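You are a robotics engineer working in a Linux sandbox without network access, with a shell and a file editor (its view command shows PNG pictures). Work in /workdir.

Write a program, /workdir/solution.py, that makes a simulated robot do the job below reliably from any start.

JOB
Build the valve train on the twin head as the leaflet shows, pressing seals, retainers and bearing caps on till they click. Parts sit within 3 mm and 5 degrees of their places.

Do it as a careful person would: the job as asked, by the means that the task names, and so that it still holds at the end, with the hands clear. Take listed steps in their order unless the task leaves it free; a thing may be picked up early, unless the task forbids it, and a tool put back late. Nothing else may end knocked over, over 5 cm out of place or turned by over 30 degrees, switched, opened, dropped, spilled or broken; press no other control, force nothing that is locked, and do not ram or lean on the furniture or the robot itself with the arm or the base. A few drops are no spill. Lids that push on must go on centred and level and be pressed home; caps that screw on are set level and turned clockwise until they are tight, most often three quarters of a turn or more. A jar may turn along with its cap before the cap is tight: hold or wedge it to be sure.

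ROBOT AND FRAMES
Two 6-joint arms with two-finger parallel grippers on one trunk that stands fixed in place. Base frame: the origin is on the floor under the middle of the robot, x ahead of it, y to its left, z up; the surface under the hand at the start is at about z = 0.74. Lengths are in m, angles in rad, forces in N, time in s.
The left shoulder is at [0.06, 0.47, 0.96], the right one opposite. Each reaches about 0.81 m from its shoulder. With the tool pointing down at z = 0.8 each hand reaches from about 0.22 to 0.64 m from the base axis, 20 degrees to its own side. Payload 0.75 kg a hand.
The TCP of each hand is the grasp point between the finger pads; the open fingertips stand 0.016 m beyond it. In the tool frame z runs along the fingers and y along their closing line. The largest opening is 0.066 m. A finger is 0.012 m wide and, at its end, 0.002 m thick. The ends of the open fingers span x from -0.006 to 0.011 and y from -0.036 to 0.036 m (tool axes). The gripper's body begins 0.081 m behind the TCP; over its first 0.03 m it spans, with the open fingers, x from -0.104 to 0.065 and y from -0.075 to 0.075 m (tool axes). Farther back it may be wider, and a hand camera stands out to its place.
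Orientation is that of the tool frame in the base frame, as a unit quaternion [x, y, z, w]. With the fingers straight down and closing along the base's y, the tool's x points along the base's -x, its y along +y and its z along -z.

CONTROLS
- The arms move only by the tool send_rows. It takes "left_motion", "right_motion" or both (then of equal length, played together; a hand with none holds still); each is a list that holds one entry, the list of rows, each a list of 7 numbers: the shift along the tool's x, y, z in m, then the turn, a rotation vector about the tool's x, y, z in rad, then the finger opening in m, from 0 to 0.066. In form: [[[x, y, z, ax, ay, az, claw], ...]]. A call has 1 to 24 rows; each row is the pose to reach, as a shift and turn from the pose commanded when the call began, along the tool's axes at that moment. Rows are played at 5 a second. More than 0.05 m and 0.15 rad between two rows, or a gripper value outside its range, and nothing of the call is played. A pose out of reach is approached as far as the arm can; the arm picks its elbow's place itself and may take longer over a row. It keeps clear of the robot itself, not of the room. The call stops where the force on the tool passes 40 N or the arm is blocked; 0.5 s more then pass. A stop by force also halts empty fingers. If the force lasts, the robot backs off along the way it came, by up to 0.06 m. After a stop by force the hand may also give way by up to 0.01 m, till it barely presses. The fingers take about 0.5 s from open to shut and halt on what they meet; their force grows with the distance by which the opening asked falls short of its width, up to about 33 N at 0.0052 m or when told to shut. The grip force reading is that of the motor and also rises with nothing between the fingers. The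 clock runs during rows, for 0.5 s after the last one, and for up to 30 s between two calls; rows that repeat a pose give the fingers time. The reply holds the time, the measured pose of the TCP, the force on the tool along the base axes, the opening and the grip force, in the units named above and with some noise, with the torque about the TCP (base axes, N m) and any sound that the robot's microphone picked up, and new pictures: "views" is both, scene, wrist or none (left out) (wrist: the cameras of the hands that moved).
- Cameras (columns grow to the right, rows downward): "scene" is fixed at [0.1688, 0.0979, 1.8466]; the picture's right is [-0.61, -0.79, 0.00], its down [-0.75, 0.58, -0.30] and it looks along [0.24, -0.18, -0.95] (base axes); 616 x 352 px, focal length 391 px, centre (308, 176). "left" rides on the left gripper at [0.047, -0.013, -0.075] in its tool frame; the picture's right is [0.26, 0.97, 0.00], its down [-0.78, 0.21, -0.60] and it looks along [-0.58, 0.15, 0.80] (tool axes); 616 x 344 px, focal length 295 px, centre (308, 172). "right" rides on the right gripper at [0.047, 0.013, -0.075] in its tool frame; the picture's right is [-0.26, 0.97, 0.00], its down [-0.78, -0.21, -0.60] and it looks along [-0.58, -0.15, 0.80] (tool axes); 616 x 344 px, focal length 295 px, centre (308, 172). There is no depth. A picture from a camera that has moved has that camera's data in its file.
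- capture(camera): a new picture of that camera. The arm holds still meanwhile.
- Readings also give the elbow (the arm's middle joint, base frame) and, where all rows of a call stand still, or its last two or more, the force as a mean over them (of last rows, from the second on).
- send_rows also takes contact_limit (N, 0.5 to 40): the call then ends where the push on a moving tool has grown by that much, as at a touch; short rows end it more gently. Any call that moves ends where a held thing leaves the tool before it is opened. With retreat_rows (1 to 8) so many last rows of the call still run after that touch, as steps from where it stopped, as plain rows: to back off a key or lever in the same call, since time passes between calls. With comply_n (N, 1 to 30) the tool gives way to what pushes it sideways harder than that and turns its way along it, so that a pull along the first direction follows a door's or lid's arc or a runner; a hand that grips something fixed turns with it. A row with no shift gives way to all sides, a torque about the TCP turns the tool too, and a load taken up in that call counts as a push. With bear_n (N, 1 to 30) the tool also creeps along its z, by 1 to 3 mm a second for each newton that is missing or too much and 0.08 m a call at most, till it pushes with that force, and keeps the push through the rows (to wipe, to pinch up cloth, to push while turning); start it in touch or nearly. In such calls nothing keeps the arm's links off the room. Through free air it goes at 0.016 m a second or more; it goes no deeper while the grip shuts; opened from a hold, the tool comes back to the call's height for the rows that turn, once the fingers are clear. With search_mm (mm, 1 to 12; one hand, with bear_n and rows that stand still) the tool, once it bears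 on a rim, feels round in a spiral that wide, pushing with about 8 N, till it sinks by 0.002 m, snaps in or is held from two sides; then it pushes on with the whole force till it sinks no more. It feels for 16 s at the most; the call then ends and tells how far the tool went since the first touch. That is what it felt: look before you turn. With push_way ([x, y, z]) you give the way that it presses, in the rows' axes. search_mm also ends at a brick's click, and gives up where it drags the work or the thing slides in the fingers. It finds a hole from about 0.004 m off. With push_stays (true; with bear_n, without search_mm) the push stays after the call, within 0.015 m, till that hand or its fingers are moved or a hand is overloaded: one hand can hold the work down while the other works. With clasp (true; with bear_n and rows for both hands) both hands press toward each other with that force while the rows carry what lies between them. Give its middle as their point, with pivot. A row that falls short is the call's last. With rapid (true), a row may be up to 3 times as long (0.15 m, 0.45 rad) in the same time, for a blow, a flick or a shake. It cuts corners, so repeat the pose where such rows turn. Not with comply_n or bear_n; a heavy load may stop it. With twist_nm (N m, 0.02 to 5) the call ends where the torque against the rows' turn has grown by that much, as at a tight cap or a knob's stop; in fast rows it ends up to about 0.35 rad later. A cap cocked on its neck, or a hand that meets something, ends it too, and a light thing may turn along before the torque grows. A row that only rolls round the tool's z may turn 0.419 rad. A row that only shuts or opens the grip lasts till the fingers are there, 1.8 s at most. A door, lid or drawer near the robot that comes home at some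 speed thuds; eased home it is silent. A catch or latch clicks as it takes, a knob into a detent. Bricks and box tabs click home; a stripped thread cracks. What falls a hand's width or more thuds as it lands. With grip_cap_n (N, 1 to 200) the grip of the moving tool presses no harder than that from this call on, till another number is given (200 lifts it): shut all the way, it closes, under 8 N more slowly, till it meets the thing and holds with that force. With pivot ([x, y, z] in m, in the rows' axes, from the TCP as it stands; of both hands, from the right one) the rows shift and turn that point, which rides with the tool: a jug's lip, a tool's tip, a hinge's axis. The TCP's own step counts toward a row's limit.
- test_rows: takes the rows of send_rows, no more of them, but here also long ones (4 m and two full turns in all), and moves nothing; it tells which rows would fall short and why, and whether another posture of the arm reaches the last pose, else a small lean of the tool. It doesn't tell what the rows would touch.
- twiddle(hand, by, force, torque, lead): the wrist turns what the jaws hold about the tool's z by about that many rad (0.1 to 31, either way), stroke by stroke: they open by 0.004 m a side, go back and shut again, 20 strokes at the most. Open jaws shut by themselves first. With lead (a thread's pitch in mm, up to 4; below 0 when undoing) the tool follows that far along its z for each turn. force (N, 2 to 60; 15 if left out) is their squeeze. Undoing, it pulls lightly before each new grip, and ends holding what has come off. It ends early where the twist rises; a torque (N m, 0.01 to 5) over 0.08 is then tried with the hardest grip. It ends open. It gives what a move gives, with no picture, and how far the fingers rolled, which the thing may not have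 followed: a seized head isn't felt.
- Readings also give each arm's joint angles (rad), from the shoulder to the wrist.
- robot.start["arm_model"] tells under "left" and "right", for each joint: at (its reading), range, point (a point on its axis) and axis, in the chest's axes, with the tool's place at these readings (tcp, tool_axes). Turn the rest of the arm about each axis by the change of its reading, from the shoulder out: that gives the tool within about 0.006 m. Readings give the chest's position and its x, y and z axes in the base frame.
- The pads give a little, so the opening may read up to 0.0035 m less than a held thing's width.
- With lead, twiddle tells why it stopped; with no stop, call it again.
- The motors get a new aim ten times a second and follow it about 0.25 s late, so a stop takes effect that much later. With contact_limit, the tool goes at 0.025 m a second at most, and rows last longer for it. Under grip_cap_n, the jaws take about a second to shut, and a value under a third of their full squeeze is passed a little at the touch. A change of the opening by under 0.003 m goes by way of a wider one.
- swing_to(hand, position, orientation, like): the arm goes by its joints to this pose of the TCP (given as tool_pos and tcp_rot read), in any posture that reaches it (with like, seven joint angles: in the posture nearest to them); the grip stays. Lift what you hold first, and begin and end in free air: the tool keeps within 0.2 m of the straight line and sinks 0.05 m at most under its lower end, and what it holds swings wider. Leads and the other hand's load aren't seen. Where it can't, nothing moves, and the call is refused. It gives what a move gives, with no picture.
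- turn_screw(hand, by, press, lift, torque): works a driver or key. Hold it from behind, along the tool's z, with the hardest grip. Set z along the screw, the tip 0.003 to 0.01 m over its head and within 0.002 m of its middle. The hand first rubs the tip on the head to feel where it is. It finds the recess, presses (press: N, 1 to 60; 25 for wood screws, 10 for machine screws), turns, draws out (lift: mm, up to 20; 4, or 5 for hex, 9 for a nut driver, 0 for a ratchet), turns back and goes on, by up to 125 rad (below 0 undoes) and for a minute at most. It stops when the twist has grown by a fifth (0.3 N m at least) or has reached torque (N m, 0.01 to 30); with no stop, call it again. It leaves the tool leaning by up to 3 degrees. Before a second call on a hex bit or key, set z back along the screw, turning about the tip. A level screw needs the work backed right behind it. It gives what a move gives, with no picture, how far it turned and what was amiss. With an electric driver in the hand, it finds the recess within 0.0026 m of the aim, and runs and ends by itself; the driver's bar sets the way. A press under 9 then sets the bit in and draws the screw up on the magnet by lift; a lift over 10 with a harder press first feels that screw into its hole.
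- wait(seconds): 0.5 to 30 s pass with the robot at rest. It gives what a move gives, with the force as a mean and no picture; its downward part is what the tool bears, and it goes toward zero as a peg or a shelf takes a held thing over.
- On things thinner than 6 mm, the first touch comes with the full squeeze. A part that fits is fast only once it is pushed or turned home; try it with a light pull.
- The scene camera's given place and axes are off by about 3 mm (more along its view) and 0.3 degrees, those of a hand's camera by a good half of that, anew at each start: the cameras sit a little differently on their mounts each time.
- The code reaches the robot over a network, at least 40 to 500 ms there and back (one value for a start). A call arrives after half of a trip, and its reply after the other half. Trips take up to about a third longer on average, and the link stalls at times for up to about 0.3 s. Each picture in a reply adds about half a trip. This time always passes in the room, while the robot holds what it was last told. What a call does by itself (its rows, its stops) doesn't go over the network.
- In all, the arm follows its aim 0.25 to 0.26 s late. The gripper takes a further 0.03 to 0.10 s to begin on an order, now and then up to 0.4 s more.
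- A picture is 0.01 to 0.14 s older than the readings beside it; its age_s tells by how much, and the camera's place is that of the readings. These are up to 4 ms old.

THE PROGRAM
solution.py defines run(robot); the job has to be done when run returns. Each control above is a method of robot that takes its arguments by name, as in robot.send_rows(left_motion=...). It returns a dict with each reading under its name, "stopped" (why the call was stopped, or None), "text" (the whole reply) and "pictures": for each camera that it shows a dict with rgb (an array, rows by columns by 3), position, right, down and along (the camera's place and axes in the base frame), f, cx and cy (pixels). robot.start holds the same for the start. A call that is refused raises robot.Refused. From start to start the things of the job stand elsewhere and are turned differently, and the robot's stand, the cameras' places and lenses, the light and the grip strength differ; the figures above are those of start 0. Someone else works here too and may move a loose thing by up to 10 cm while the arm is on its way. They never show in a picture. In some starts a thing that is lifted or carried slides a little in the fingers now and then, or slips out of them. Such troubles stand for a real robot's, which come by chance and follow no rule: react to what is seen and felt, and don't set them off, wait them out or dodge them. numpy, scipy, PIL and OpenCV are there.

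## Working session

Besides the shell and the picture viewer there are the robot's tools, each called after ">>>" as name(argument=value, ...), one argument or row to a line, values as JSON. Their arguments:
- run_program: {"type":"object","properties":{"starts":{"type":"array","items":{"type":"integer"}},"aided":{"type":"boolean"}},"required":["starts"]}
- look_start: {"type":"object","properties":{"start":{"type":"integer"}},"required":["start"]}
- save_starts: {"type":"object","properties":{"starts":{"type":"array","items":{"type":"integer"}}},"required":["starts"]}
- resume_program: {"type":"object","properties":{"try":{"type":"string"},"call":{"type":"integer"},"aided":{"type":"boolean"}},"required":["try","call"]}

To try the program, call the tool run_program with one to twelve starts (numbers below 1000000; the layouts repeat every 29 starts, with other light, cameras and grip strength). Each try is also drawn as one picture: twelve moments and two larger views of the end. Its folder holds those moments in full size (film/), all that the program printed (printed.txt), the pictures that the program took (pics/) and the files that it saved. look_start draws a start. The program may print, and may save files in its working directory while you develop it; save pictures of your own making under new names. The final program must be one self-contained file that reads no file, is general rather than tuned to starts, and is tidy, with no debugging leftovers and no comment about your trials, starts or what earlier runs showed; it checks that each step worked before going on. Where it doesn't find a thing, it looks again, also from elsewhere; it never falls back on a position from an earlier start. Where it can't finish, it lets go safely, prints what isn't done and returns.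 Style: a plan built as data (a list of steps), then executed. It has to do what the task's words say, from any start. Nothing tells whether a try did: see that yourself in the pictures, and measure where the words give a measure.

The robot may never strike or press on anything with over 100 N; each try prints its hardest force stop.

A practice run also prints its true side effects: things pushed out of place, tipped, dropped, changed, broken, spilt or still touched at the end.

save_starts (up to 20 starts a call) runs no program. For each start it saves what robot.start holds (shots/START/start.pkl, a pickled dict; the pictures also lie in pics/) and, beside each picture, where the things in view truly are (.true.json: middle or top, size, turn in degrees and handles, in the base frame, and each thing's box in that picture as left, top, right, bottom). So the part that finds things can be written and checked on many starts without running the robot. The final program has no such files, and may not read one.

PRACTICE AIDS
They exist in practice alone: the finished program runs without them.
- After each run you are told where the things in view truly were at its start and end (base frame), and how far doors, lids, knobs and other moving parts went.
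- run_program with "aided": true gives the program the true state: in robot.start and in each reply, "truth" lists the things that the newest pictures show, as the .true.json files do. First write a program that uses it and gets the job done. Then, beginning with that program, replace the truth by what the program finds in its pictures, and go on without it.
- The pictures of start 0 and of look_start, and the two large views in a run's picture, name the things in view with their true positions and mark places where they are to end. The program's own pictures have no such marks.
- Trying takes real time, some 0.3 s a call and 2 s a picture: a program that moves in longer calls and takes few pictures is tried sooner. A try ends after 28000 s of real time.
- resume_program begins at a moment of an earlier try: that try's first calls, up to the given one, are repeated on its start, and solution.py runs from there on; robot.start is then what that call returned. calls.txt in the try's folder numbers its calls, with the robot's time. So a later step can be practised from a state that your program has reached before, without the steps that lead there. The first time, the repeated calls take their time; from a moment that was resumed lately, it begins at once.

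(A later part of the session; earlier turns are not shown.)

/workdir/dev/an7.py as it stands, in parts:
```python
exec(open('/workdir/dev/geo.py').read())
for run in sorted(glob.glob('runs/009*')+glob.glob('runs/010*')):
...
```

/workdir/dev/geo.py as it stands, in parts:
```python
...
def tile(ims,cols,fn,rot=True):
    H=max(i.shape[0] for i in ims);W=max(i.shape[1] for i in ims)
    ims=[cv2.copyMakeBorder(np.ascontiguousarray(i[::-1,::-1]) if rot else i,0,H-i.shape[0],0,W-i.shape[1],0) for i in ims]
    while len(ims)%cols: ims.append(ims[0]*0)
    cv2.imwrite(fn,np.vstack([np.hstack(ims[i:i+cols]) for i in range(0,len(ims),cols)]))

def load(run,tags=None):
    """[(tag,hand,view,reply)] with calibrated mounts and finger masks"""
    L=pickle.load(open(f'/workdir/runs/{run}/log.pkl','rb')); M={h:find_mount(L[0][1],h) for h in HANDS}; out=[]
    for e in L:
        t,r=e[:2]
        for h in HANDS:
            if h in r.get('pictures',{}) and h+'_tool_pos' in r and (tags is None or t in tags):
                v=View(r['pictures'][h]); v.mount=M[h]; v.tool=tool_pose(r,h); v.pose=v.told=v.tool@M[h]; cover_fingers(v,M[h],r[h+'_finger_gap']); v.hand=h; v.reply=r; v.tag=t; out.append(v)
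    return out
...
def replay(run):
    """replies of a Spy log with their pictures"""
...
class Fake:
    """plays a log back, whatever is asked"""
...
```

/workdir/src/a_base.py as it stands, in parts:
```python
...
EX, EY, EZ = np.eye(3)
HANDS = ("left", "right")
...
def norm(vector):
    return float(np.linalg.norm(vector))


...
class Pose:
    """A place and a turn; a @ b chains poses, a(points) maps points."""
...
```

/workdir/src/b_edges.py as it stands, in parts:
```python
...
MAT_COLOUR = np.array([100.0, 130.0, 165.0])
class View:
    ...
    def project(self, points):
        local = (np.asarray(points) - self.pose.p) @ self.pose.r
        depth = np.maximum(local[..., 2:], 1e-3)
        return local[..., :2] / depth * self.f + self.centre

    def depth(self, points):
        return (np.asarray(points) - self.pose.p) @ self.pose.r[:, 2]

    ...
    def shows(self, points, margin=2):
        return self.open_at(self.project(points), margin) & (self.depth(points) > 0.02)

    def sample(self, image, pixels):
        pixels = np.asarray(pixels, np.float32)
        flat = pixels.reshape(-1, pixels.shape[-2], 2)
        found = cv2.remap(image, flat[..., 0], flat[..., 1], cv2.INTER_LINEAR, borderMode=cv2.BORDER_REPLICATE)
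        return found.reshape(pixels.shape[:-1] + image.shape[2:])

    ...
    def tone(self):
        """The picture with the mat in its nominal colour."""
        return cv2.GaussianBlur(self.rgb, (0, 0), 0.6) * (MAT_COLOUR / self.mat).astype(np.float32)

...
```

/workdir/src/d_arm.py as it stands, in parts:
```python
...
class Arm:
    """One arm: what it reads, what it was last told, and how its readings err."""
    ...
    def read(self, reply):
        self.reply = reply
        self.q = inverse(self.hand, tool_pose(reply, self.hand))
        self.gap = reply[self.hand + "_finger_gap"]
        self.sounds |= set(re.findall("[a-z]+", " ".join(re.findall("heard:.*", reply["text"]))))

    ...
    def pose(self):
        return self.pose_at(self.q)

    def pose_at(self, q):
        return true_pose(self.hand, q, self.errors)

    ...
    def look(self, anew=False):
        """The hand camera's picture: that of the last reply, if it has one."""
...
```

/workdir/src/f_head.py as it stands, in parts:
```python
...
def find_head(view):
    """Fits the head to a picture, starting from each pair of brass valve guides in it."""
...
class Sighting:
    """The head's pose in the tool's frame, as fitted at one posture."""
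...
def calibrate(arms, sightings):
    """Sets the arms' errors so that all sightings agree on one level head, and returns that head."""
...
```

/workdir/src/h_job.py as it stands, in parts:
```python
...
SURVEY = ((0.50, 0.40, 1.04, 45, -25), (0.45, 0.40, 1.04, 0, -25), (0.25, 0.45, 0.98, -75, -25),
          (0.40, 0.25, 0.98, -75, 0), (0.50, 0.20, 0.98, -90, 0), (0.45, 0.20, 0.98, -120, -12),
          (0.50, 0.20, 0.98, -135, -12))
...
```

>>> run_program(
  starts=[1,3,4,6,9,13,17,18,20,21,22,28],
  aided=true,
)

```text
start 1: the program ran to its end; ended at 24 s after 10 calls; force stops 0; side effects: none; picture: runs/012_start1/film.png
truly, at the start (base frame, m): blue valve spring middle [0.555, 0.429, 0.758], turned -88.0 degrees; bucket tappet middle [0.536, 0.214, 0.757], turned -177.0 degrees; blue valve spring middle [0.274, 0.064, 0.758], turned 29.0 degrees; bucket tappet middle [0.586, 0.139, 0.752], turned 108.0 degrees; blue valve spring middle [0.357, 0.166, 0.764], turned 171.0 degrees; blue valve spring middle [0.358, 0.351, 0.764], turned 94.0 degrees; bucket tappet middle [0.429, 0.286, 0.758], turned -65.0 degrees; cam housing middle [0.273, -0.358, 0.764], turned -96.0 degrees; camshaft middle [0.392, -0.387, 0.77], turned -74.0 degrees; spring retainer middle [0.653, 0.263, 0.745], turned 46.0 degrees; stem seal middle [0.33, 0.089, 0.746], turned -114.0 degrees; spring retainer middle [0.281, -0.002, 0.745], turned -85.0 degrees; spring retainer middle [0.495, 0.319, 0.751], turned -160.0 degrees; spring retainer middle [0.579, 0.249, 0.745], turned 158.0 degrees; bearing cap middle [0.543, -0.185, 0.749], turned -175.0 degrees; bearing cap middle [0.541, -0.329, 0.749], turned 89.0 degrees
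truly, at the end (base frame, m): blue valve spring middle [0.555, 0.429, 0.758], turned -88.0 degrees; bucket tappet middle [0.536, 0.214, 0.757], turned -177.0 degrees; blue valve spring middle [0.274, 0.064, 0.758], turned 29.0 degrees; bucket tappet middle [0.586, 0.139, 0.752], turned 108.0 degrees; blue valve spring middle [0.357, 0.166, 0.764], turned 171.0 degrees; bucket tappet middle [0.279, 0.429, 0.752], turned 12.0 degrees; blue valve spring middle [0.358, 0.351, 0.764], turned 94.0 degrees; bucket tappet middle [0.429, 0.286, 0.758], turned -65.0 degrees; cam housing middle [0.273, -0.358, 0.764], turned -96.0 degrees; camshaft middle [0.392, -0.387, 0.77], turned -74.0 degrees; stem seal middle [0.33, 0.089, 0.746], turned -114.0 degrees; spring retainer middle [0.281, -0.002, 0.745], turned -85.0 degrees; stem seal middle [0.248, -0.12, 0.746], turned 19.0 degrees; stem seal middle [0.248, -0.062, 0.746], turned 2.0 degrees; bearing cap middle [0.543, -0.185, 0.749], turned -175.0 degrees; bearing cap middle [0.541, -0.329, 0.749], turned 89.0 degrees

start 3: the program ran to its end; ended at 25 s after 10 calls; force stops 0; side effects: none; picture: runs/012_start3/film.png
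truly, at the start (base frame, m): blue valve spring middle [0.473, 0.223, 0.764], turned 143.0 degrees; bucket tappet middle [0.434, 0.165, 0.758], turned -93.0 degrees; blue valve spring middle [0.584, 0.009, 0.758], turned 168.0 degrees; bucket tappet middle [0.293, 0.198, 0.755], turned 121.0 degrees; blue valve spring middle [0.599, 0.457, 0.758], turned 43.0 degrees; bucket tappet middle [0.378, 0.325, 0.758], turned -32.0 degrees; blue valve spring middle [0.492, 0.454, 0.758], turned -86.0 degrees; bucket tappet middle [0.667, 0.156, 0.752], turned 102.0 degrees; cam housing middle [0.33, -0.31, 0.764], turned -89.0 degrees; camshaft middle [0.438, -0.376, 0.77], turned -68.0 degrees; stem seal middle [0.361, 0.062, 0.746], turned -14.0 degrees; spring retainer middle [0.354, 0.0, 0.745], turned 146.0 degrees; stem seal middle [0.548, 0.383, 0.746], turned -108.0 degrees; spring retainer middle [0.364, -0.072, 0.745], turned 133.0 degrees; stem seal middle [0.675, 0.362, 0.746], turned 41.0 degrees; spring retainer middle [0.668, 0.249, 0.745], turned -171.0 degrees
truly, at the end (base frame, m): blue valve spring middle [0.473, 0.223, 0.764], turned 143.0 degrees; bucket tappet middle [0.434, 0.165, 0.758], turned -93.0 degrees; blue valve spring middle [0.584, 0.009, 0.758], turned 168.0 degrees; bucket tappet middle [0.293, 0.198, 0.755], turned 121.0 degrees; blue valve spring middle [0.599, 0.457, 0.758], turned 43.0 degrees; bucket tappet middle [0.378, 0.325, 0.758], turned -32.0 degrees; blue valve spring middle [0.492, 0.454, 0.758], turned -86.0 degrees; bucket tappet middle [0.667, 0.156, 0.752], turned 102.0 degrees; cam housing middle [0.33, -0.31, 0.764], turned -89.0 degrees; camshaft middle [0.438, -0.376, 0.77], turned -68.0 degrees; stem seal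 middle [0.361, 0.062, 0.746], turned -14.0 degrees; spring retainer middle [0.354, 0.0, 0.745], turned 146.0 degrees; stem seal middle [0.548, 0.383, 0.746], turned -108.0 degrees; spring retainer middle [0.364, -0.072, 0.745], turned 133.0 degrees; stem seal middle [0.675, 0.362, 0.746], turned 41.0 degrees; spring retainer middle [0.668, 0.249, 0.745], turned -171.0 degrees

start 4: the program ran to its end; ended at 24 s after 10 calls; force stops 0; side effects: none; picture: runs/012_start4/film.png
truly, at the start (base frame, m): blue valve spring middle [0.494, 0.413, 0.758], turned 32.0 degrees; bucket tappet middle [0.343, 0.331, 0.755], turned 93.0 degrees; blue valve spring middle [0.299, 0.282, 0.764], turned -50.0 degrees; bucket tappet middle [0.328, 0.026, 0.752], turned 169.0 degrees; blue valve spring middle [0.546, -0.071, 0.758], turned -9.0 degrees; bucket tappet middle [0.305, -0.079, 0.752], turned 107.0 degrees; blue valve spring middle [0.622, 0.126, 0.758], turned 28.0 degrees; bucket tappet middle [0.513, 0.069, 0.756], turned 58.0 degrees; cam housing middle [0.272, -0.434, 0.764], turned -90.0 degrees; camshaft middle [0.564, -0.291, 0.756], turned 91.0 degrees; stem seal middle [0.466, 0.162, 0.752], turned -166.0 degrees; spring retainer middle [0.427, 0.152, 0.751], turned 62.0 degrees; stem seal middle [0.516, 0.27, 0.752], turned -103.0 degrees; spring retainer middle [0.26, 0.175, 0.751], turned 30.0 degrees; stem seal middle [0.516, 0.174, 0.752], turned -96.0 degrees; spring retainer middle [0.254, -0.154, 0.745], turned -178.0 degrees
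truly, at the end (base frame, m): blue valve spring middle [0.494, 0.413, 0.758], turned 32.0 degrees; bucket tappet middle [0.343, 0.331, 0.755], turned 93.0 degrees; blue valve spring middle [0.299, 0.282, 0.764], turned -50.0 degrees; bucket tappet middle [0.328, 0.026, 0.752], turned 169.0 degrees; blue valve spring middle [0.546, -0.071, 0.758], turned -9.0 degrees; bucket tappet middle [0.305, -0.079, 0.752], turned 107.0 degrees; blue valve spring middle [0.622, 0.126, 0.758], turned 28.0 degrees; bucket tappet middle [0.513, 0.069, 0.756], turned 58.0 degrees; cam housing middle [0.272, -0.434, 0.764], turned -90.0 degrees; camshaft middle [0.564, -0.291, 0.756], turned 91.0 degrees; stem seal middle [0.466, 0.162, 0.752], turned -166.0 degrees; spring retainer middle [0.427, 0.152, 0.751], turned 62.0 degrees; stem seal middle [0.516, 0.27, 0.752], turned -103.0 degrees; spring retainer middle [0.26, 0.175, 0.751], turned 30.0 degrees; stem seal middle [0.516, 0.174, 0.752], turned -96.0 degrees; spring retainer middle [0.254, -0.154, 0.745], turned -178.0 degrees

start 6: the program ran to its end; ended at 27 s after 10 calls; force stops 0; side effects: none; picture: runs/012_start6/film.png
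truly, at the start (base frame, m): blue valve spring middle [0.237, 0.231, 0.752], turned -95.0 degrees; bucket tappet middle [0.422, 0.436, 0.755], turned -14.0 degrees; blue valve spring middle [0.35, 0.21, 0.764], turned -84.0 degrees; bucket tappet middle [0.537, 0.087, 0.752], turned -173.0 degrees; blue valve spring middle [0.622, -0.063, 0.758], turned 75.0 degrees; bucket tappet middle [0.617, 0.098, 0.752], turned 9.0 degrees; blue valve spring middle [0.329, 0.515, 0.758], turned 70.0 degrees; bucket tappet middle [0.583, 0.246, 0.752], turned -30.0 degrees; cam housing middle [0.293, -0.338, 0.764], turned 113.0 degrees; camshaft middle [0.531, -0.087, 0.756], turned 87.0 degrees; stem seal middle [0.243, 0.312, 0.746], turned 5.0 degrees; spring retainer middle [0.561, 0.419, 0.745], turned 34.0 degrees; stem seal middle [0.507, 0.304, 0.752], turned -145.0 degrees; spring retainer middle [0.419, 0.242, 0.751], turned 126.0 degrees; stem seal middle [0.552, 0.133, 0.746], turned -179.0 degrees; spring retainer middle [0.652, 0.472, 0.745], turned -18.0 degrees
truly, at the end (base frame, m): blue valve spring middle [0.237, 0.231, 0.752], turned -95.0 degrees; bucket tappet middle [0.422, 0.436, 0.755], turned -14.0 degrees; blue valve spring middle [0.35, 0.21, 0.764], turned -84.0 degrees; bucket tappet middle [0.537, 0.087, 0.752], turned -173.0 degrees; blue valve spring middle [0.622, -0.063, 0.758], turned 75.0 degrees; bucket tappet middle [0.617, 0.098, 0.752], turned 9.0 degrees; blue valve spring middle [0.329, 0.515, 0.758], turned 70.0 degrees; bucket tappet middle [0.583, 0.246, 0.752], turned -30.0 degrees; cam housing middle [0.293, -0.338, 0.764], turned 113.0 degrees; camshaft middle [0.531, -0.087, 0.756], turned 87.0 degrees; stem seal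 middle [0.243, 0.312, 0.746], turned 5.0 degrees; spring retainer middle [0.561, 0.419, 0.745], turned 34.0 degrees; stem seal middle [0.507, 0.304, 0.752], turned -145.0 degrees; spring retainer middle [0.419, 0.242, 0.751], turned 126.0 degrees; stem seal middle [0.552, 0.133, 0.746], turned -179.0 degrees; spring retainer middle [0.652, 0.472, 0.745], turned -18.0 degrees

start 9: the program ran to its end; ended at 23 s after 10 calls; force stops 0; side effects: none; picture: runs/012_start9/film.png
truly, at the start (base frame, m): blue valve spring middle [0.474, 0.389, 0.758], turned -33.0 degrees; bucket tappet middle [0.426, 0.21, 0.758], turned -168.0 degrees; blue valve spring middle [0.284, 0.32, 0.752], turned 82.0 degrees; bucket tappet middle [0.615, -0.057, 0.752], turned -89.0 degrees; blue valve spring middle [0.534, 0.235, 0.764], turned 102.0 degrees; bucket tappet middle [0.373, 0.296, 0.758], turned 164.0 degrees; blue valve spring middle [0.374, -0.166, 0.758], turned -61.0 degrees; bucket tappet middle [0.493, 0.116, 0.758], turned -11.0 degrees; cam housing middle [0.341, -0.348, 0.764], turned 104.0 degrees; camshaft middle [0.488, -0.383, 0.77], turned -106.0 degrees; stem seal middle [0.422, 0.166, 0.752], turned -88.0 degrees; spring retainer middle [0.634, 0.137, 0.745], turned 37.0 degrees; stem seal middle [0.496, 0.279, 0.752], turned -71.0 degrees; spring retainer middle [0.348, -0.006, 0.745], turned -31.0 degrees; stem seal middle [0.351, 0.041, 0.746], turned -118.0 degrees; spring retainer middle [0.584, -0.112, 0.745], turned 30.0 degrees
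truly, at the end (base frame, m): blue valve spring middle [0.474, 0.389, 0.758], turned -33.0 degrees; bucket tappet middle [0.426, 0.21, 0.758], turned -168.0 degrees; blue valve spring middle [0.284, 0.32, 0.752], turned 82.0 degrees; bucket tappet middle [0.615, -0.057, 0.752], turned -89.0 degrees; blue valve spring middle [0.534, 0.235, 0.764], turned 102.0 degrees; bucket tappet middle [0.373, 0.296, 0.758], turned 164.0 degrees; blue valve spring middle [0.374, -0.166, 0.758], turned -61.0 degrees; bucket tappet middle [0.493, 0.116, 0.758], turned -11.0 degrees; cam housing middle [0.341, -0.348, 0.764], turned 104.0 degrees; camshaft middle [0.488, -0.383, 0.77], turned -106.0 degrees; stem seal middle [0.422, 0.166, 0.752], turned -88.0 degrees; spring retainer middle [0.634, 0.137, 0.745], turned 37.0 degrees; spring retainer middle [0.348, -0.006, 0.745], turned -31.0 degrees; stem seal middle [0.351, 0.041, 0.746], turned -118.0 degrees; stem seal middle [0.513, 0.161, 0.752], turned 106.0 degrees; spring retainer middle [0.665, 0.264, 0.745], turned -28.0 degrees

start 13: the program ran to its end; ended at 29 s after 10 calls; force stops 0; side effects: none; picture: runs/012_start13/film.png
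truly, at the start (base frame, m): blue valve spring middle [0.339, 0.373, 0.764], turned 85.0 degrees; bucket tappet middle [0.477, 0.402, 0.758], turned 13.0 degrees; blue valve spring middle [0.462, 0.15, 0.758], turned 0.0 degrees; bucket tappet middle [0.623, 0.129, 0.752], turned -166.0 degrees; blue valve spring middle [0.355, -0.083, 0.758], turned -33.0 degrees; bucket tappet middle [0.324, 0.47, 0.752], turned 10.0 degrees; blue valve spring middle [0.434, 0.336, 0.764], turned -42.0 degrees; bucket tappet middle [0.557, 0.271, 0.758], turned 75.0 degrees; cam housing middle [0.328, -0.265, 0.764], turned 80.0 degrees; camshaft middle [0.475, -0.281, 0.77], turned -116.0 degrees; stem seal middle [0.608, 0.323, 0.746], turned 28.0 degrees; spring retainer middle [0.523, 0.19, 0.751], turned 11.0 degrees; stem seal middle [0.627, 0.2, 0.746], turned 28.0 degrees; spring retainer middle [0.596, 0.459, 0.745], turned -26.0 degrees; stem seal middle [0.562, -0.047, 0.746], turned -113.0 degrees; spring retainer middle [0.321, 0.009, 0.745], turned -45.0 degrees
truly, at the end (base frame, m): blue valve spring middle [0.339, 0.373, 0.764], turned 85.0 degrees; bucket tappet middle [0.477, 0.402, 0.758], turned 13.0 degrees; blue valve spring middle [0.462, 0.15, 0.758], turned 0.0 degrees; bucket tappet middle [0.623, 0.129, 0.752], turned -166.0 degrees; blue valve spring middle [0.355, -0.083, 0.758], turned -33.0 degrees; bucket tappet middle [0.324, 0.47, 0.752], turned 10.0 degrees; blue valve spring middle [0.434, 0.336, 0.764], turned -42.0 degrees; bucket tappet middle [0.557, 0.271, 0.758], turned 75.0 degrees; cam housing middle [0.328, -0.265, 0.764], turned 80.0 degrees; camshaft middle [0.475, -0.281, 0.77], turned -116.0 degrees; stem seal middle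 [0.608, 0.323, 0.746], turned 28.0 degrees; spring retainer middle [0.523, 0.19, 0.751], turned 11.0 degrees; spring retainer middle [0.596, 0.459, 0.745], turned -26.0 degrees; spring retainer middle [0.321, 0.009, 0.745], turned -45.0 degrees; stem seal middle [0.355, 0.116, 0.746], turned 35.0 degrees; spring retainer middle [0.315, 0.252, 0.751], turned -58.0 degrees

start 17: the program ran to its end; ended at 23 s after 10 calls; force stops 0; side effects: none; picture: runs/012_start17/film.png
truly, at the start (base frame, m): blue valve spring middle [0.589, 0.113, 0.758], turned 53.0 degrees; bucket tappet middle [0.308, 0.499, 0.752], turned -10.0 degrees; blue valve spring middle [0.525, 0.127, 0.758], turned -153.0 degrees; blue valve spring middle [0.227, 0.364, 0.758], turned 77.0 degrees; bucket tappet middle [0.264, 0.039, 0.752], turned 120.0 degrees; cam housing middle [0.305, -0.281, 0.764], turned -91.0 degrees; camshaft middle [0.601, -0.403, 0.756], turned 111.0 degrees; stem seal middle [0.699, 0.269, 0.746], turned 128.0 degrees; spring retainer middle [0.523, 0.062, 0.745], turned 144.0 degrees; stem seal middle [0.527, 0.148, 0.746], turned -15.0 degrees; spring retainer middle [0.297, -0.019, 0.745], turned -8.0 degrees; stem seal middle [0.664, 0.225, 0.746], turned 134.0 degrees; spring retainer middle [0.512, 0.226, 0.751], turned -80.0 degrees; bearing cap middle [0.573, -0.117, 0.749], turned 48.0 degrees; bearing cap middle [0.286, -0.079, 0.749], turned 105.0 degrees; kitting board middle [0.395, 0.3, 0.743], turned -90.0 degrees
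truly, at the end (base frame, m): blue valve spring middle [0.589, 0.113, 0.758], turned 53.0 degrees; bucket tappet middle [0.308, 0.499, 0.752], turned -10.0 degrees; blue valve spring middle [0.525, 0.127, 0.758], turned -153.0 degrees; bucket tappet middle [0.302, 0.107, 0.752], turned -111.0 degrees; blue valve spring middle [0.227, 0.364, 0.758], turned 77.0 degrees; bucket tappet middle [0.265, 0.177, 0.756], turned 86.0 degrees; blue valve spring middle [0.27, 0.281, 0.764], turned 137.0 degrees; bucket tappet middle [0.264, 0.039, 0.752], turned 120.0 degrees; cam housing middle [0.305, -0.281, 0.764], turned -91.0 degrees; camshaft middle [0.601, -0.403, 0.756], turned 111.0 degrees; stem seal middle [0.336, -0.021, 0.746], turned -118.0 degrees; spring retainer middle [0.523, 0.062, 0.745], turned 144.0 degrees; stem seal middle [0.527, 0.148, 0.746], turned -15.0 degrees; spring retainer middle [0.297, -0.019, 0.745], turned -8.0 degrees; spring retainer middle [0.512, 0.226, 0.751], turned -80.0 degrees; bearing cap middle [0.573, -0.117, 0.749], turned 48.0 degrees

start 18: the program ran to its end; ended at 26 s after 10 calls; force stops 0; side effects: none; picture: runs/012_start18/film.png
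truly, at the start (base frame, m): blue valve spring middle [0.474, 0.497, 0.752], turned -178.0 degrees; bucket tappet middle [0.432, 0.545, 0.752], turned 164.0 degrees; blue valve spring middle [0.318, 0.095, 0.758], turned -85.0 degrees; bucket tappet middle [0.229, 0.274, 0.752], turned 160.0 degrees; blue valve spring middle [0.601, 0.131, 0.758], turned -46.0 degrees; bucket tappet middle [0.7, 0.301, 0.752], turned 173.0 degrees; blue valve spring middle [0.334, 0.018, 0.758], turned -83.0 degrees; bucket tappet middle [0.529, 0.286, 0.758], turned -2.0 degrees; cam housing middle [0.298, -0.266, 0.764], turned -74.0 degrees; camshaft middle [0.541, -0.187, 0.756], turned -77.0 degrees; spring retainer middle [0.299, 0.247, 0.751], turned 90.0 degrees; spring retainer middle [0.303, 0.546, 0.745], turned 134.0 degrees; spring retainer middle [0.282, 0.426, 0.751], turned 57.0 degrees; spring retainer middle [0.608, 0.302, 0.745], turned 141.0 degrees; bearing cap middle [0.629, -0.319, 0.749], turned 91.0 degrees; bearing cap middle [0.55, -0.02, 0.749], turned 155.0 degrees
truly, at the end (base frame, m): blue valve spring middle [0.474, 0.497, 0.752], turned -178.0 degrees; bucket tappet middle [0.432, 0.545, 0.752], turned 164.0 degrees; blue valve spring middle [0.318, 0.095, 0.758], turned -85.0 degrees; bucket tappet middle [0.229, 0.274, 0.752], turned 160.0 degrees; blue valve spring middle [0.601, 0.131, 0.758], turned -46.0 degrees; bucket tappet middle [0.7, 0.301, 0.752], turned 173.0 degrees; blue valve spring middle [0.334, 0.018, 0.758], turned -83.0 degrees; bucket tappet middle [0.529, 0.286, 0.758], turned -2.0 degrees; cam housing middle [0.298, -0.266, 0.764], turned -74.0 degrees; camshaft middle [0.541, -0.187, 0.756], turned -77.0 degrees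; spring retainer middle [0.299, 0.247, 0.751], turned 90.0 degrees; spring retainer middle [0.303, 0.546, 0.745], turned 134.0 degrees; spring retainer middle [0.282, 0.426, 0.751], turned 57.0 degrees; spring retainer middle [0.608, 0.302, 0.745], turned 141.0 degrees; bearing cap middle [0.629, -0.319, 0.749], turned 91.0 degrees; bearing cap middle [0.55, -0.02, 0.749], turned 155.0 degrees

start 20: the program ran to its end; ended at 25 s after 10 calls; force stops 0; side effects: none; picture: runs/012_start20/film.png
truly, at the start (base frame, m): blue valve spring middle [0.365, 0.412, 0.764], turned -127.0 degrees; bucket tappet middle [0.54, 0.251, 0.758], turned -52.0 degrees; blue valve spring middle [0.26, 0.472, 0.758], turned 152.0 degrees; bucket tappet middle [0.523, 0.125, 0.752], turned -19.0 degrees; blue valve spring middle [0.601, 0.196, 0.758], turned -88.0 degrees; bucket tappet middle [0.563, 0.019, 0.752], turned 111.0 degrees; blue valve spring middle [0.321, -0.094, 0.758], turned 13.0 degrees; bucket tappet middle [0.399, 0.534, 0.752], turned 18.0 degrees; cam housing middle [0.259, -0.331, 0.764], turned -81.0 degrees; camshaft middle [0.407, -0.272, 0.77], turned -65.0 degrees; spring retainer middle [0.254, 0.037, 0.745], turned -139.0 degrees; stem seal middle [0.472, 0.494, 0.746], turned -176.0 degrees; spring retainer middle [0.322, -0.03, 0.745], turned 117.0 degrees; stem seal middle [0.581, 0.367, 0.746], turned 117.0 degrees; spring retainer middle [0.299, 0.171, 0.749], turned -44.0 degrees; spring retainer middle [0.316, 0.386, 0.751], turned -155.0 degrees
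truly, at the end (base frame, m): bucket tappet middle [0.54, 0.251, 0.758], turned -52.0 degrees; bucket tappet middle [0.523, 0.125, 0.752], turned -19.0 degrees; blue valve spring middle [0.601, 0.196, 0.758], turned -88.0 degrees; blue valve spring middle [0.321, -0.094, 0.758], turned 13.0 degrees; cam housing middle [0.259, -0.331, 0.764], turned -81.0 degrees; camshaft middle [0.407, -0.272, 0.77], turned -65.0 degrees; stem seal middle [0.278, 0.101, 0.746], turned 29.0 degrees; spring retainer middle [0.254, 0.037, 0.745], turned -139.0 degrees; spring retainer middle [0.322, -0.03, 0.745], turned 117.0 degrees; spring retainer middle [0.299, 0.171, 0.749], turned -44.0 degrees; stem seal middle [0.569, 0.09, 0.746], turned 82.0 degrees; spring retainer middle [0.316, 0.386, 0.751], turned -155.0 degrees; bearing cap middle [0.509, -0.427, 0.749], turned 82.0 degrees; kitting board middle [0.41, 0.295, 0.743], turned -93.0 degrees; camshaft rest middle [0.406, -0.267, 0.755], turned -65.0 degrees

start 21: the program ran to its end; ended at 24 s after 10 calls; force stops 0; side effects: none; picture: runs/012_start21/film.png
truly, at the start (base frame, m): blue valve spring middle [0.509, 0.064, 0.758], turned 88.0 degrees; bucket tappet middle [0.285, 0.33, 0.758], turned -53.0 degrees; blue valve spring middle [0.529, 0.228, 0.758], turned 76.0 degrees; bucket tappet middle [0.456, 0.201, 0.758], turned -11.0 degrees; blue valve spring middle [0.559, 0.093, 0.758], turned -11.0 degrees; bucket tappet middle [0.511, 0.282, 0.752], turned -120.0 degrees; blue valve spring middle [0.213, -0.002, 0.758], turned -167.0 degrees; bucket tappet middle [0.522, -0.14, 0.752], turned -21.0 degrees; cam housing middle [0.25, -0.291, 0.764], turned -94.0 degrees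; camshaft middle [0.39, -0.375, 0.77], turned -103.0 degrees; spring retainer middle [0.208, 0.2, 0.749], turned 92.0 degrees; stem seal middle [0.357, 0.203, 0.752], turned 7.0 degrees; spring retainer middle [0.275, 0.033, 0.745], turned 11.0 degrees; stem seal middle [0.39, 0.383, 0.747], turned -6.0 degrees; spring retainer middle [0.367, 0.44, 0.745], turned -33.0 degrees; stem seal middle [0.382, 0.107, 0.747], turned -7.0 degrees
truly, at the end (base frame, m): blue valve spring middle [0.509, 0.064, 0.758], turned 88.0 degrees; bucket tappet middle [0.285, 0.33, 0.758], turned -53.0 degrees; blue valve spring middle [0.529, 0.228, 0.758], turned 76.0 degrees; bucket tappet middle [0.456, 0.201, 0.758], turned -11.0 degrees; blue valve spring middle [0.559, 0.093, 0.758], turned -11.0 degrees; bucket tappet middle [0.511, 0.282, 0.752], turned -120.0 degrees; blue valve spring middle [0.213, -0.002, 0.758], turned -167.0 degrees; bucket tappet middle [0.522, -0.14, 0.752], turned -21.0 degrees; cam housing middle [0.25, -0.291, 0.764], turned -94.0 degrees; camshaft middle [0.39, -0.375, 0.77], turned -103.0 degrees; stem seal middle [0.246, 0.126, 0.752], turned 159.0 degrees; spring retainer middle [0.208, 0.2, 0.749], turned 92.0 degrees; stem seal middle [0.357, 0.203, 0.752], turned 7.0 degrees; spring retainer middle [0.275, 0.033, 0.745], turned 11.0 degrees; spring retainer middle [0.367, 0.44, 0.745], turned -33.0 degrees; stem seal middle [0.382, 0.107, 0.747], turned -7.0 degrees

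start 22: the program ran to its end; ended at 28 s after 10 calls; force stops 0; side effects: none; picture: runs/012_start22/film.png
truly, at the start (base frame, m): blue valve spring middle [0.495, 0.206, 0.764], turned -145.0 degrees; bucket tappet middle [0.477, 0.075, 0.756], turned -98.0 degrees; blue valve spring middle [0.305, 0.305, 0.764], turned -31.0 degrees; bucket tappet middle [0.248, 0.406, 0.752], turned 119.0 degrees; blue valve spring middle [0.351, 0.127, 0.764], turned 56.0 degrees; bucket tappet middle [0.594, 0.123, 0.752], turned -118.0 degrees; blue valve spring middle [0.311, -0.04, 0.758], turned 90.0 degrees; bucket tappet middle [0.242, 0.131, 0.756], turned -158.0 degrees; cam housing middle [0.293, -0.411, 0.764], turned -101.0 degrees; camshaft middle [0.344, -0.255, 0.756], turned -180.0 degrees; stem seal middle [0.533, 0.363, 0.746], turned 103.0 degrees; spring retainer middle [0.254, 0.005, 0.745], turned -166.0 degrees; stem seal middle [0.366, 0.231, 0.752], turned 175.0 degrees; spring retainer middle [0.332, 0.022, 0.745], turned 20.0 degrees; stem seal middle [0.289, -0.142, 0.746], turned -91.0 degrees; spring retainer middle [0.563, -0.12, 0.745], turned 79.0 degrees
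truly, at the end (base frame, m): blue valve spring middle [0.495, 0.206, 0.764], turned -145.0 degrees; bucket tappet middle [0.477, 0.075, 0.756], turned -98.0 degrees; blue valve spring middle [0.305, 0.305, 0.764], turned -31.0 degrees; blue valve spring middle [0.351, 0.127, 0.764], turned 56.0 degrees; bucket tappet middle [0.594, 0.123, 0.752], turned -118.0 degrees; blue valve spring middle [0.311, -0.04, 0.758], turned 90.0 degrees; bucket tappet middle [0.242, 0.131, 0.756], turned -158.0 degrees; cam housing middle [0.293, -0.411, 0.764], turned -101.0 degrees; camshaft middle [0.344, -0.255, 0.756], turned -180.0 degrees; spring retainer middle [0.254, 0.005, 0.745], turned -166.0 degrees; spring retainer middle [0.332, 0.022, 0.745], turned 20.0 degrees; stem seal middle [0.289, -0.142, 0.746], turned -91.0 degrees; spring retainer middle [0.563, -0.12, 0.745], turned 79.0 degrees; spring retainer middle [0.582, 0.019, 0.745], turned 124.0 degrees; bearing cap middle [0.592, -0.22, 0.749], turned 32.0 degrees; bearing cap middle [0.5, -0.344, 0.749], turned 50.0 degrees

start 28: the program ran to its end; ended at 27 s after 10 calls; force stops 0; side effects: none; picture: runs/012_start28/film.png
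truly, at the start (base frame, m): blue valve spring middle [0.452, 0.401, 0.752], turned 3.0 degrees; bucket tappet middle [0.609, 0.047, 0.752], turned 6.0 degrees; blue valve spring middle [0.526, 0.155, 0.764], turned -24.0 degrees; bucket tappet middle [0.575, -0.025, 0.752], turned 88.0 degrees; blue valve spring middle [0.532, 0.371, 0.764], turned 0.0 degrees; bucket tappet middle [0.638, 0.411, 0.752], turned -25.0 degrees; blue valve spring middle [0.322, -0.064, 0.758], turned -40.0 degrees; bucket tappet middle [0.638, -0.074, 0.752], turned 59.0 degrees; cam housing middle [0.322, -0.299, 0.764], turned -97.0 degrees; camshaft middle [0.438, -0.386, 0.77], turned -86.0 degrees; stem seal middle [0.645, 0.284, 0.746], turned -168.0 degrees; stem seal middle [0.319, 0.196, 0.752], turned 155.0 degrees; spring retainer middle [0.278, 0.071, 0.745], turned 147.0 degrees; stem seal middle [0.391, -0.095, 0.746], turned 178.0 degrees; spring retainer middle [0.564, 0.269, 0.751], turned 130.0 degrees; stem seal middle [0.287, 0.259, 0.746], turned -102.0 degrees
truly, at the end (base frame, m): bucket tappet middle [0.609, 0.047, 0.752], turned 6.0 degrees; blue valve spring middle [0.526, 0.155, 0.764], turned -24.0 degrees; bucket tappet middle [0.575, -0.025, 0.752], turned 88.0 degrees; blue valve spring middle [0.532, 0.371, 0.764], turned 0.0 degrees; blue valve spring middle [0.322, -0.064, 0.758], turned -40.0 degrees; bucket tappet middle [0.638, -0.074, 0.752], turned 59.0 degrees; cam housing middle [0.322, -0.299, 0.764], turned -97.0 degrees; camshaft middle [0.438, -0.386, 0.77], turned -86.0 degrees; stem seal middle [0.645, 0.284, 0.746], turned -168.0 degrees; spring retainer middle [0.648, 0.223, 0.745], turned -2.0 degrees; stem seal middle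 [0.319, 0.196, 0.752], turned 155.0 degrees; spring retainer middle [0.278, 0.071, 0.745], turned 147.0 degrees; stem seal middle [0.391, -0.095, 0.746], turned 178.0 degrees; spring retainer middle [0.564, 0.269, 0.751], turned 130.0 degrees; stem seal middle [0.287, 0.259, 0.746], turned -102.0 degrees; spring retainer middle [0.412, 0.116, 0.748], turned 8.0 degrees
```

```bash
cd /workdir; cat runs/012_start*/notes.txt | cut -c1-200; cat > dev/sv.py <<'E'
exec(open('/workdir/dev/geo.py').read())
RUNS=sorted(r.split('/')[-1] for r in glob.glob('/workdir/runs/012_*')+glob.glob('/workdir/runs/008_*')+glob.glob('/workdir/runs/009_start19'))
def all_truth(L):
    T=[]
    for n,k,r in L:
        for t in r.get('truth') or []:
            if 'centre' in t and not any(t['name']==u['name'] and norm(np.subtract(t['centre'],u['centre']))<.004 for u in T): T.append(t)
    return T
def survey_of(run):
    """calibrated survey views, head, truth (cached)"""
    import os
    L=replay(run); S=[r for n,k,r in L[1:] if 'left' in r['pictures'] and 'right' in r['pictures']][:len(SURVEY)]
    R=Fake(run); R.quiet=True; arms=[Arm(R,h) for h in HANDS]; views=[]
    for r in S:
        for a in arms: a.read(r); views.append(a.look())
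    fn=f'/workdir/v/cal_{run}.pkl'
    if not os.path.exists(fn):
        ss=[Sighting(v,f) for v in views for f in [find_head(v)] if f.share>.5 and f.count>150]
        h=calibrate(arms,ss); pickle.dump(([a.errors for a in arms],h.p,h.r),open(fn,'wb'))
    E,p,r=pickle.load(open(fn,'rb'))
    for a,e in zip(arms,E): a.errors=e
    for v in views: v.pose=v.arm.pose_at(v.q)@v.arm.mount
    n=[i for i,x in enumerate(L) if x[2] is S[-1]][0]
    return views,Pose(p,r),all_truth(L[:n+2]),arms
E
cat > dev/t1.py <<'E'
exec(open('/workdir/dev/sv.py').read())
for run in RUNS:
    V,h,T,A=survey_of(run); print(run,len(V),[sum(k in t['name'] for t in T) for k in ('seal','valve spring','retainer','housing','tappet','camshaft','cap','board')])
E
time python dev/t1.py
```

```text
[10 24s] [8] [435.2 -58.5 740. ]
[10 29s] [8] [473.4  -2.3 740. ]
[10 23s] [8] [419.5  -0.9 740. ]
[10 26s] [8] [425.   52.5 740. ]
[10 25s] [8] [415.5   3.8 740. ]
[10 24s] [6] [372.3 -48.4 740. ]
[10 28s] [9] [ 424.1 -103.1  740. ]
[10 27s] [8] [473.4 -48.  740. ]
[10 24s] [6] [474.  -45.3 740. ]
[10 24s] [9] [428.5 -99.6 740. ]
[10 27s] [8] [421.3  -1.6 740. ]
[10 23s] [6] [ 470.5 -102.7  740. ]
008_start0 14 [4, 4, 4, 1, 4, 2, 2, 0]
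008_start11 14 [3, 4, 4, 1, 4, 1, 0, 0]
008_start19 14 [4, 4, 4, 1, 4, 1, 2, 0]
008_start23 14 [3, 4, 3, 1, 4, 1, 0, 0]
009_start19 14 [4, 4, 4, 1, 4, 1, 2, 0]
012_start1 14 [4, 4, 4, 1, 4, 2, 2, 1]
012_start13 14 [4, 4, 3, 1, 4, 1, 0, 0]
012_start17 14 [4, 4, 4, 1, 4, 2, 2, 1]
012_start18 14 [4, 4, 4, 1, 4, 2, 2, 1]
012_start20 14 [4, 4, 4, 1, 4, 1, 2, 0]
012_start21 14 [4, 4, 4, 1, 4, 1, 1, 0]
012_start22 14 [4, 4, 4, 1, 4, 1, 0, 0]
012_start28 14 [4, 4, 4, 1, 4, 1, 0, 0]
012_start3 14 [3, 4, 3, 1, 4, 1, 0, 0]
012_start4 14 [4, 4, 4, 1, 4, 1, 2, 0]
012_start6 14 [3, 4, 4, 1, 4, 1, 0, 0]
012_start9 14 [3, 4, 3, 1, 4, 1, 0, 0]
real	0m42.425s
user	0m41.305s
sys	0m0.577s
```

```bash
cd /workdir; cat > dev/t2.py <<'E'
exec(open('/workdir/dev/sv.py').read())
ims=[]
for a in sys.argv[1:]:
    run,i=a.split(':'); V,h,T,A=survey_of(run); v=V[int(i)]
    im=np.clip(v.rgb*(MAT_COLOUR/v.mat),0,255).astype(np.uint8)[::-1,::-1,::-1].copy(); im=cv2.resize(im,None,fx=1.5,fy=1.5,interpolation=cv2.INTER_CUBIC); cv2.putText(im,a+str(v.mat),(4,14),0,.5,(0,255,255),1); ims.append(im)
tile(ims,2,'v/a.png',rot=False)
E
python dev/t2.py 012_start17:0 012_start17:2 012_start21:2 012_start21:4 012_start4:6 012_start22:7
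```

```text
(no output)
```

View /workdir/v/a.png

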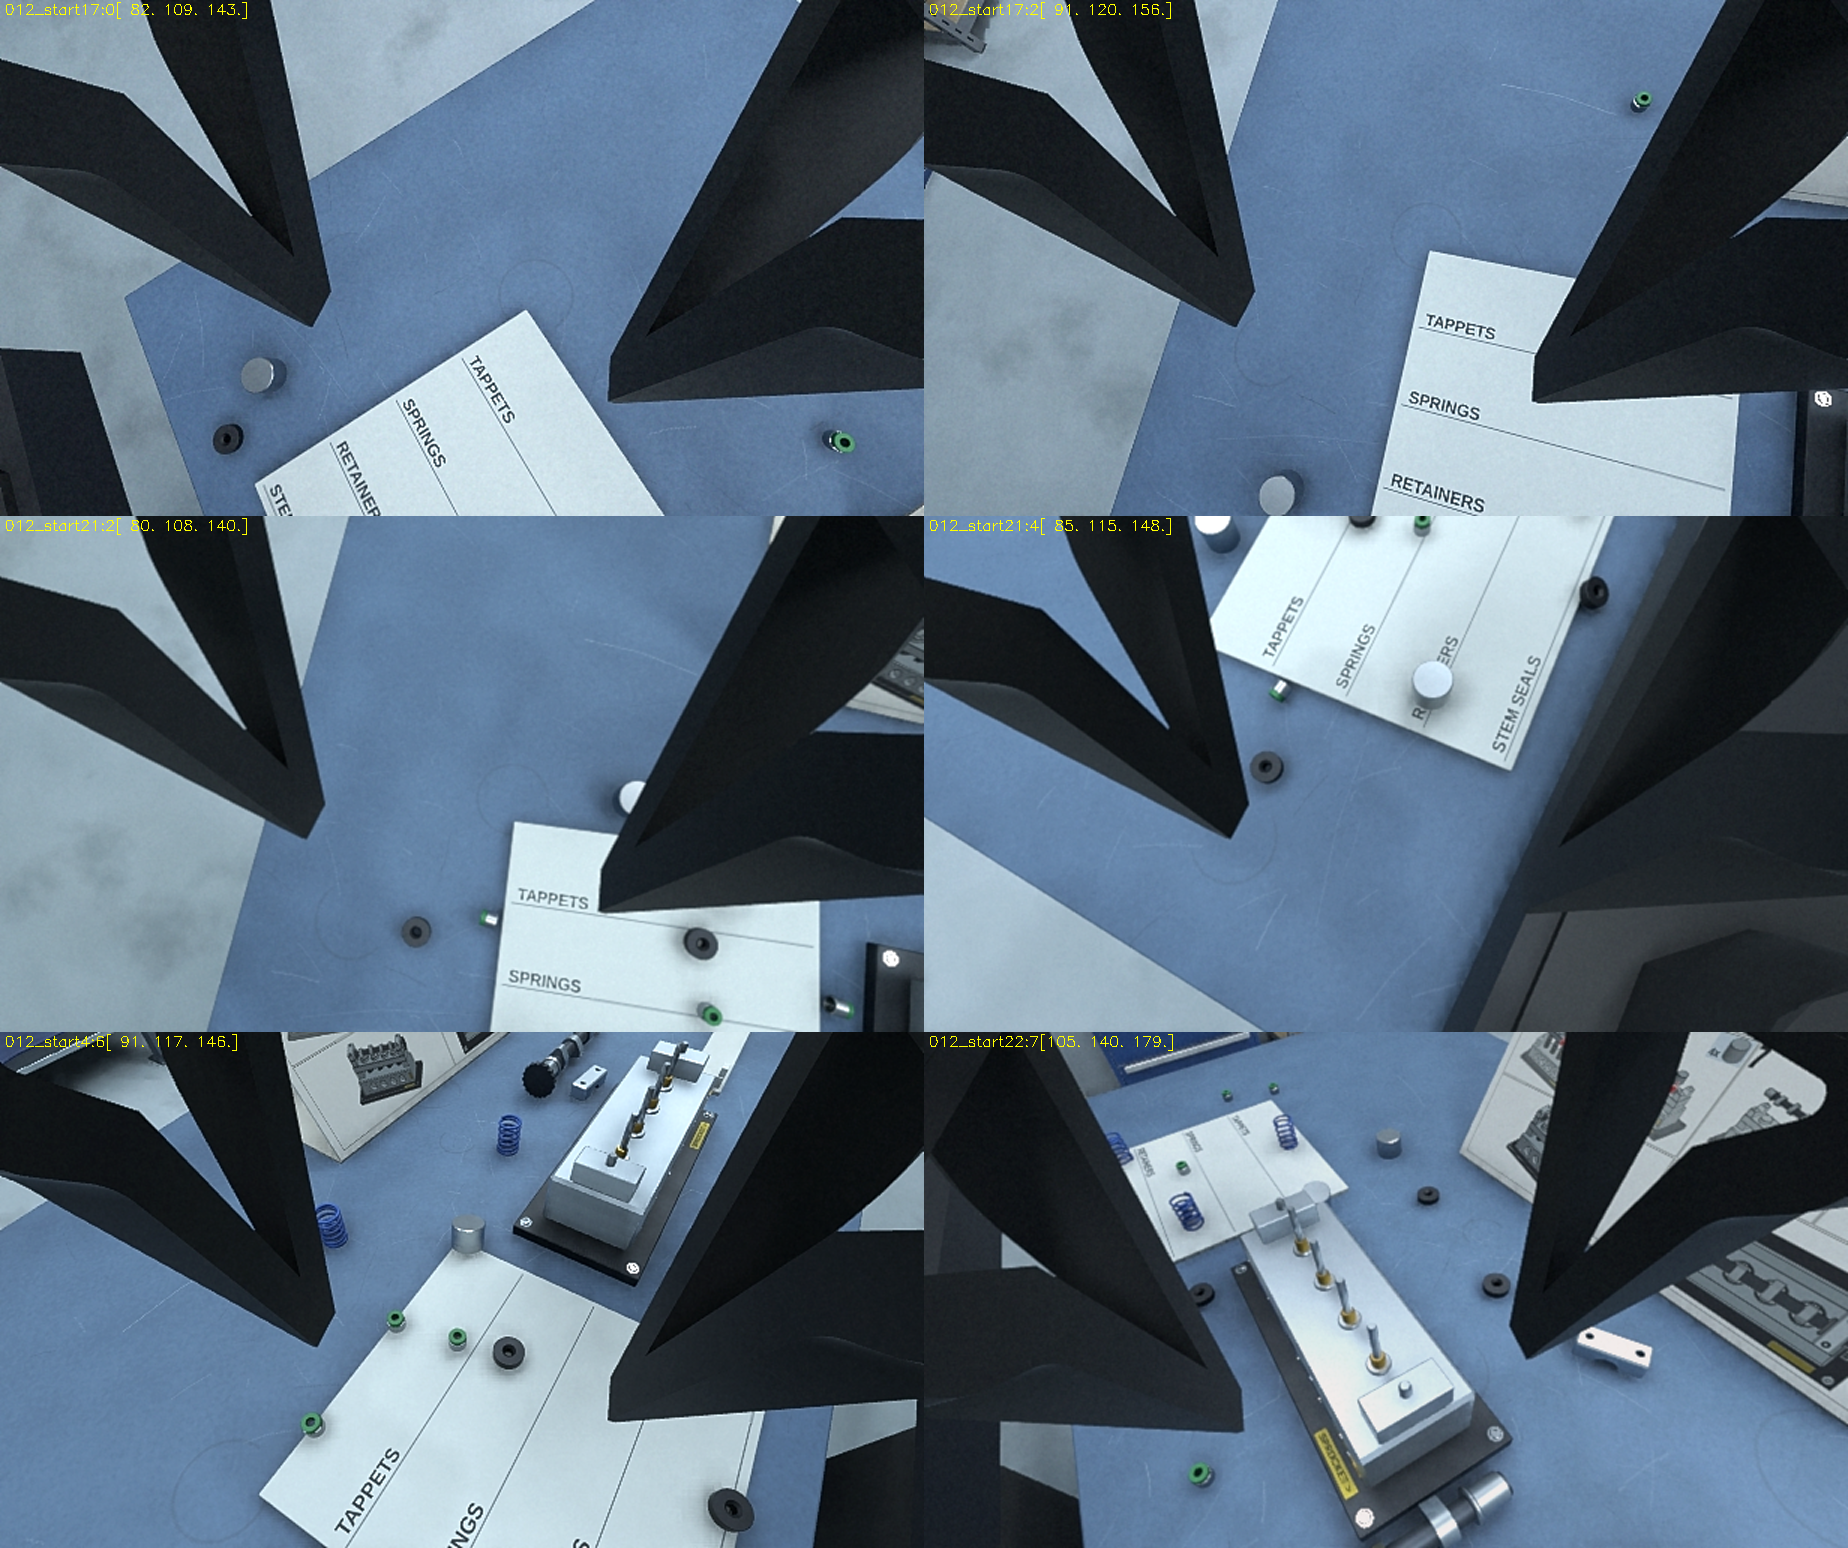

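```bash
cd /workdir; cat > dev/t3.py <<'E'
exec(open('/workdir/dev/sv.py').read())
S={k:[] for k in('green','coil','dark','darkside','tap','board','mat','cap')}; crops={k:[] for k in ('seal','valve spring','retainer','tappet')}
for run in RUNS:
    V,h,T,A=survey_of(run)
    for t in T:
        c=np.array(t['centre']); vs=sorted([v for v in V if v.shows(c+.012*np.array([[1,0,0],[-1,0,0],[0,1,0],[0,-1,0]]),12).all()],key=lambda v:norm(v.pose.p-c))
        for j,v in enumerate(vs[:2]):
            u=np.rint(v.project(c)).astype(int); r=int(.02*v.f/v.depth(c)); P=v.tone[max(u[1]-r,0):u[1]+r,max(u[0]-r,0):u[0]+r]; p=P.reshape(-1,3); R,G,B=p.T
            n=t['name']
            if 'seal' in n: S['green'].append(np.median(p[np.argsort(-(G-B)/(G+B+20))[:max(3,len(p)//40)]],0))
            if 'valve' in n: S['coil'].append(np.median(p[np.argsort(-(B-G)/(G+B+20))[:len(p)//6]],0))
            if 'retainer' in n: S['dark'].append(np.median(p[np.argsort(p.sum(1))[:len(p)//4]],0)); S['darkside'].append(p[np.argsort(p.sum(1))[len(p)//5]])
            if 'tappet' in n: S['tap'].append(v.sample(v.tone,v.project(c+.012*EZ)[None])[0])
            if 'cap' in n: S['cap'].append(v.sample(v.tone,v.project(c+.009*EZ)[None])[0])
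            for k in crops:
                if k in n and j==0 and t['tilt']>3: 
                    im=cv2.resize(np.clip(P,0,255).astype(np.uint8)[::-1,::-1,::-1].copy(),(150,150),interpolation=cv2.INTER_CUBIC); cv2.putText(im,f"{run[9:]} {t['tilt']}",(2,12),0,.4,(0,255,255),1); crops[k].append(im)
    for v in V[:6:2]:
        c=np.array([.42,.28,.746])+np.random.uniform(-.05,.05,(20,3))*(1,1,0); c=c[v.shows(c)]
        if len(c): S['board'].append(np.median(v.sample(v.tone,v.project(c)),0))
    for v in V:
        p=v.tone[::6,::6][v.covered[::6,::6]==0]; R,G,B=p.T; m=(B>1.35*R)&(B>1.1*G)&(G>50); S['mat']+=list(p[m][::200])
for k,a in S.items():
    a=np.array(a)
    if len(a):
        R,G,B=a.T; q=lambda x:np.percentile(x,[1,10,50,90,99]); print(k,len(a),'G',q(G).round(),'(B-G)/(B+G+20)',q((B-G)/(B+G+20)),'(G-R)/..',q((G-R)/(G+R+20)),'B-R',q((B-R)/(B+R+20)))
tile(sum(crops.values(),[]),10,'v/a.png',rot=False)
E
python dev/t3.py
```

```text
green 117 G [ 38.  68.  92. 131. 147.] (B-G)/(B+G+20) [-0.23 -0.21 -0.15 -0.1  -0.02] (G-R)/.. [0.19 0.25 0.31 0.4  0.45] B-R [0.11 0.13 0.18 0.23 0.25]
coil 132 G [46. 50. 62. 75. 90.] (B-G)/(B+G+20) [0.19 0.25 0.29 0.32 0.33] (G-R)/.. [0.11 0.18 0.21 0.25 0.27] B-R [0.29 0.42 0.48 0.52 0.55]
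dark 123 G [40. 47. 60. 77. 84.] (B-G)/(B+G+20) [0.04 0.04 0.06 0.08 0.09] (G-R)/.. [0.05 0.05 0.07 0.09 0.1 ] B-R [0.09 0.1  0.14 0.16 0.17]
darkside 123 G [ 48.  52.  67.  85. 110.] (B-G)/(B+G+20) [0.03 0.04 0.05 0.09 0.11] (G-R)/.. [0.03 0.04 0.05 0.08 0.11] B-R [0.07 0.09 0.1  0.16 0.22]
tap 130 G [ 67. 116. 207. 280. 304.] (B-G)/(B+G+20) [-0.01  0.01  0.04  0.05  0.12] (G-R)/.. [-0.01  0.02  0.05  0.07  0.14] B-R [-0.01  0.03  0.09  0.12  0.26]
board 50 G [188. 220. 236. 250. 257.] (B-G)/(B+G+20) [0.   0.01 0.02 0.03 0.04] (G-R)/.. [0.03 0.04 0.05 0.05 0.05] B-R [0.04 0.06 0.06 0.07 0.08]
mat 2648 G [ 56.  98. 127. 139. 150.] (B-G)/(B+G+20) [0.06 0.1  0.11 0.12 0.14] (G-R)/.. [0.08 0.11 0.12 0.13 0.14] B-R [0.14 0.21 0.23 0.25 0.27]
cap 34 G [120. 175. 253. 271. 281.] (B-G)/(B+G+20) [-0.01  0.    0.02  0.04  0.09] (G-R)/.. [-0.01  0.02  0.04  0.05  0.09] B-R [-0.    0.02  0.06  0.09  0.18]
```

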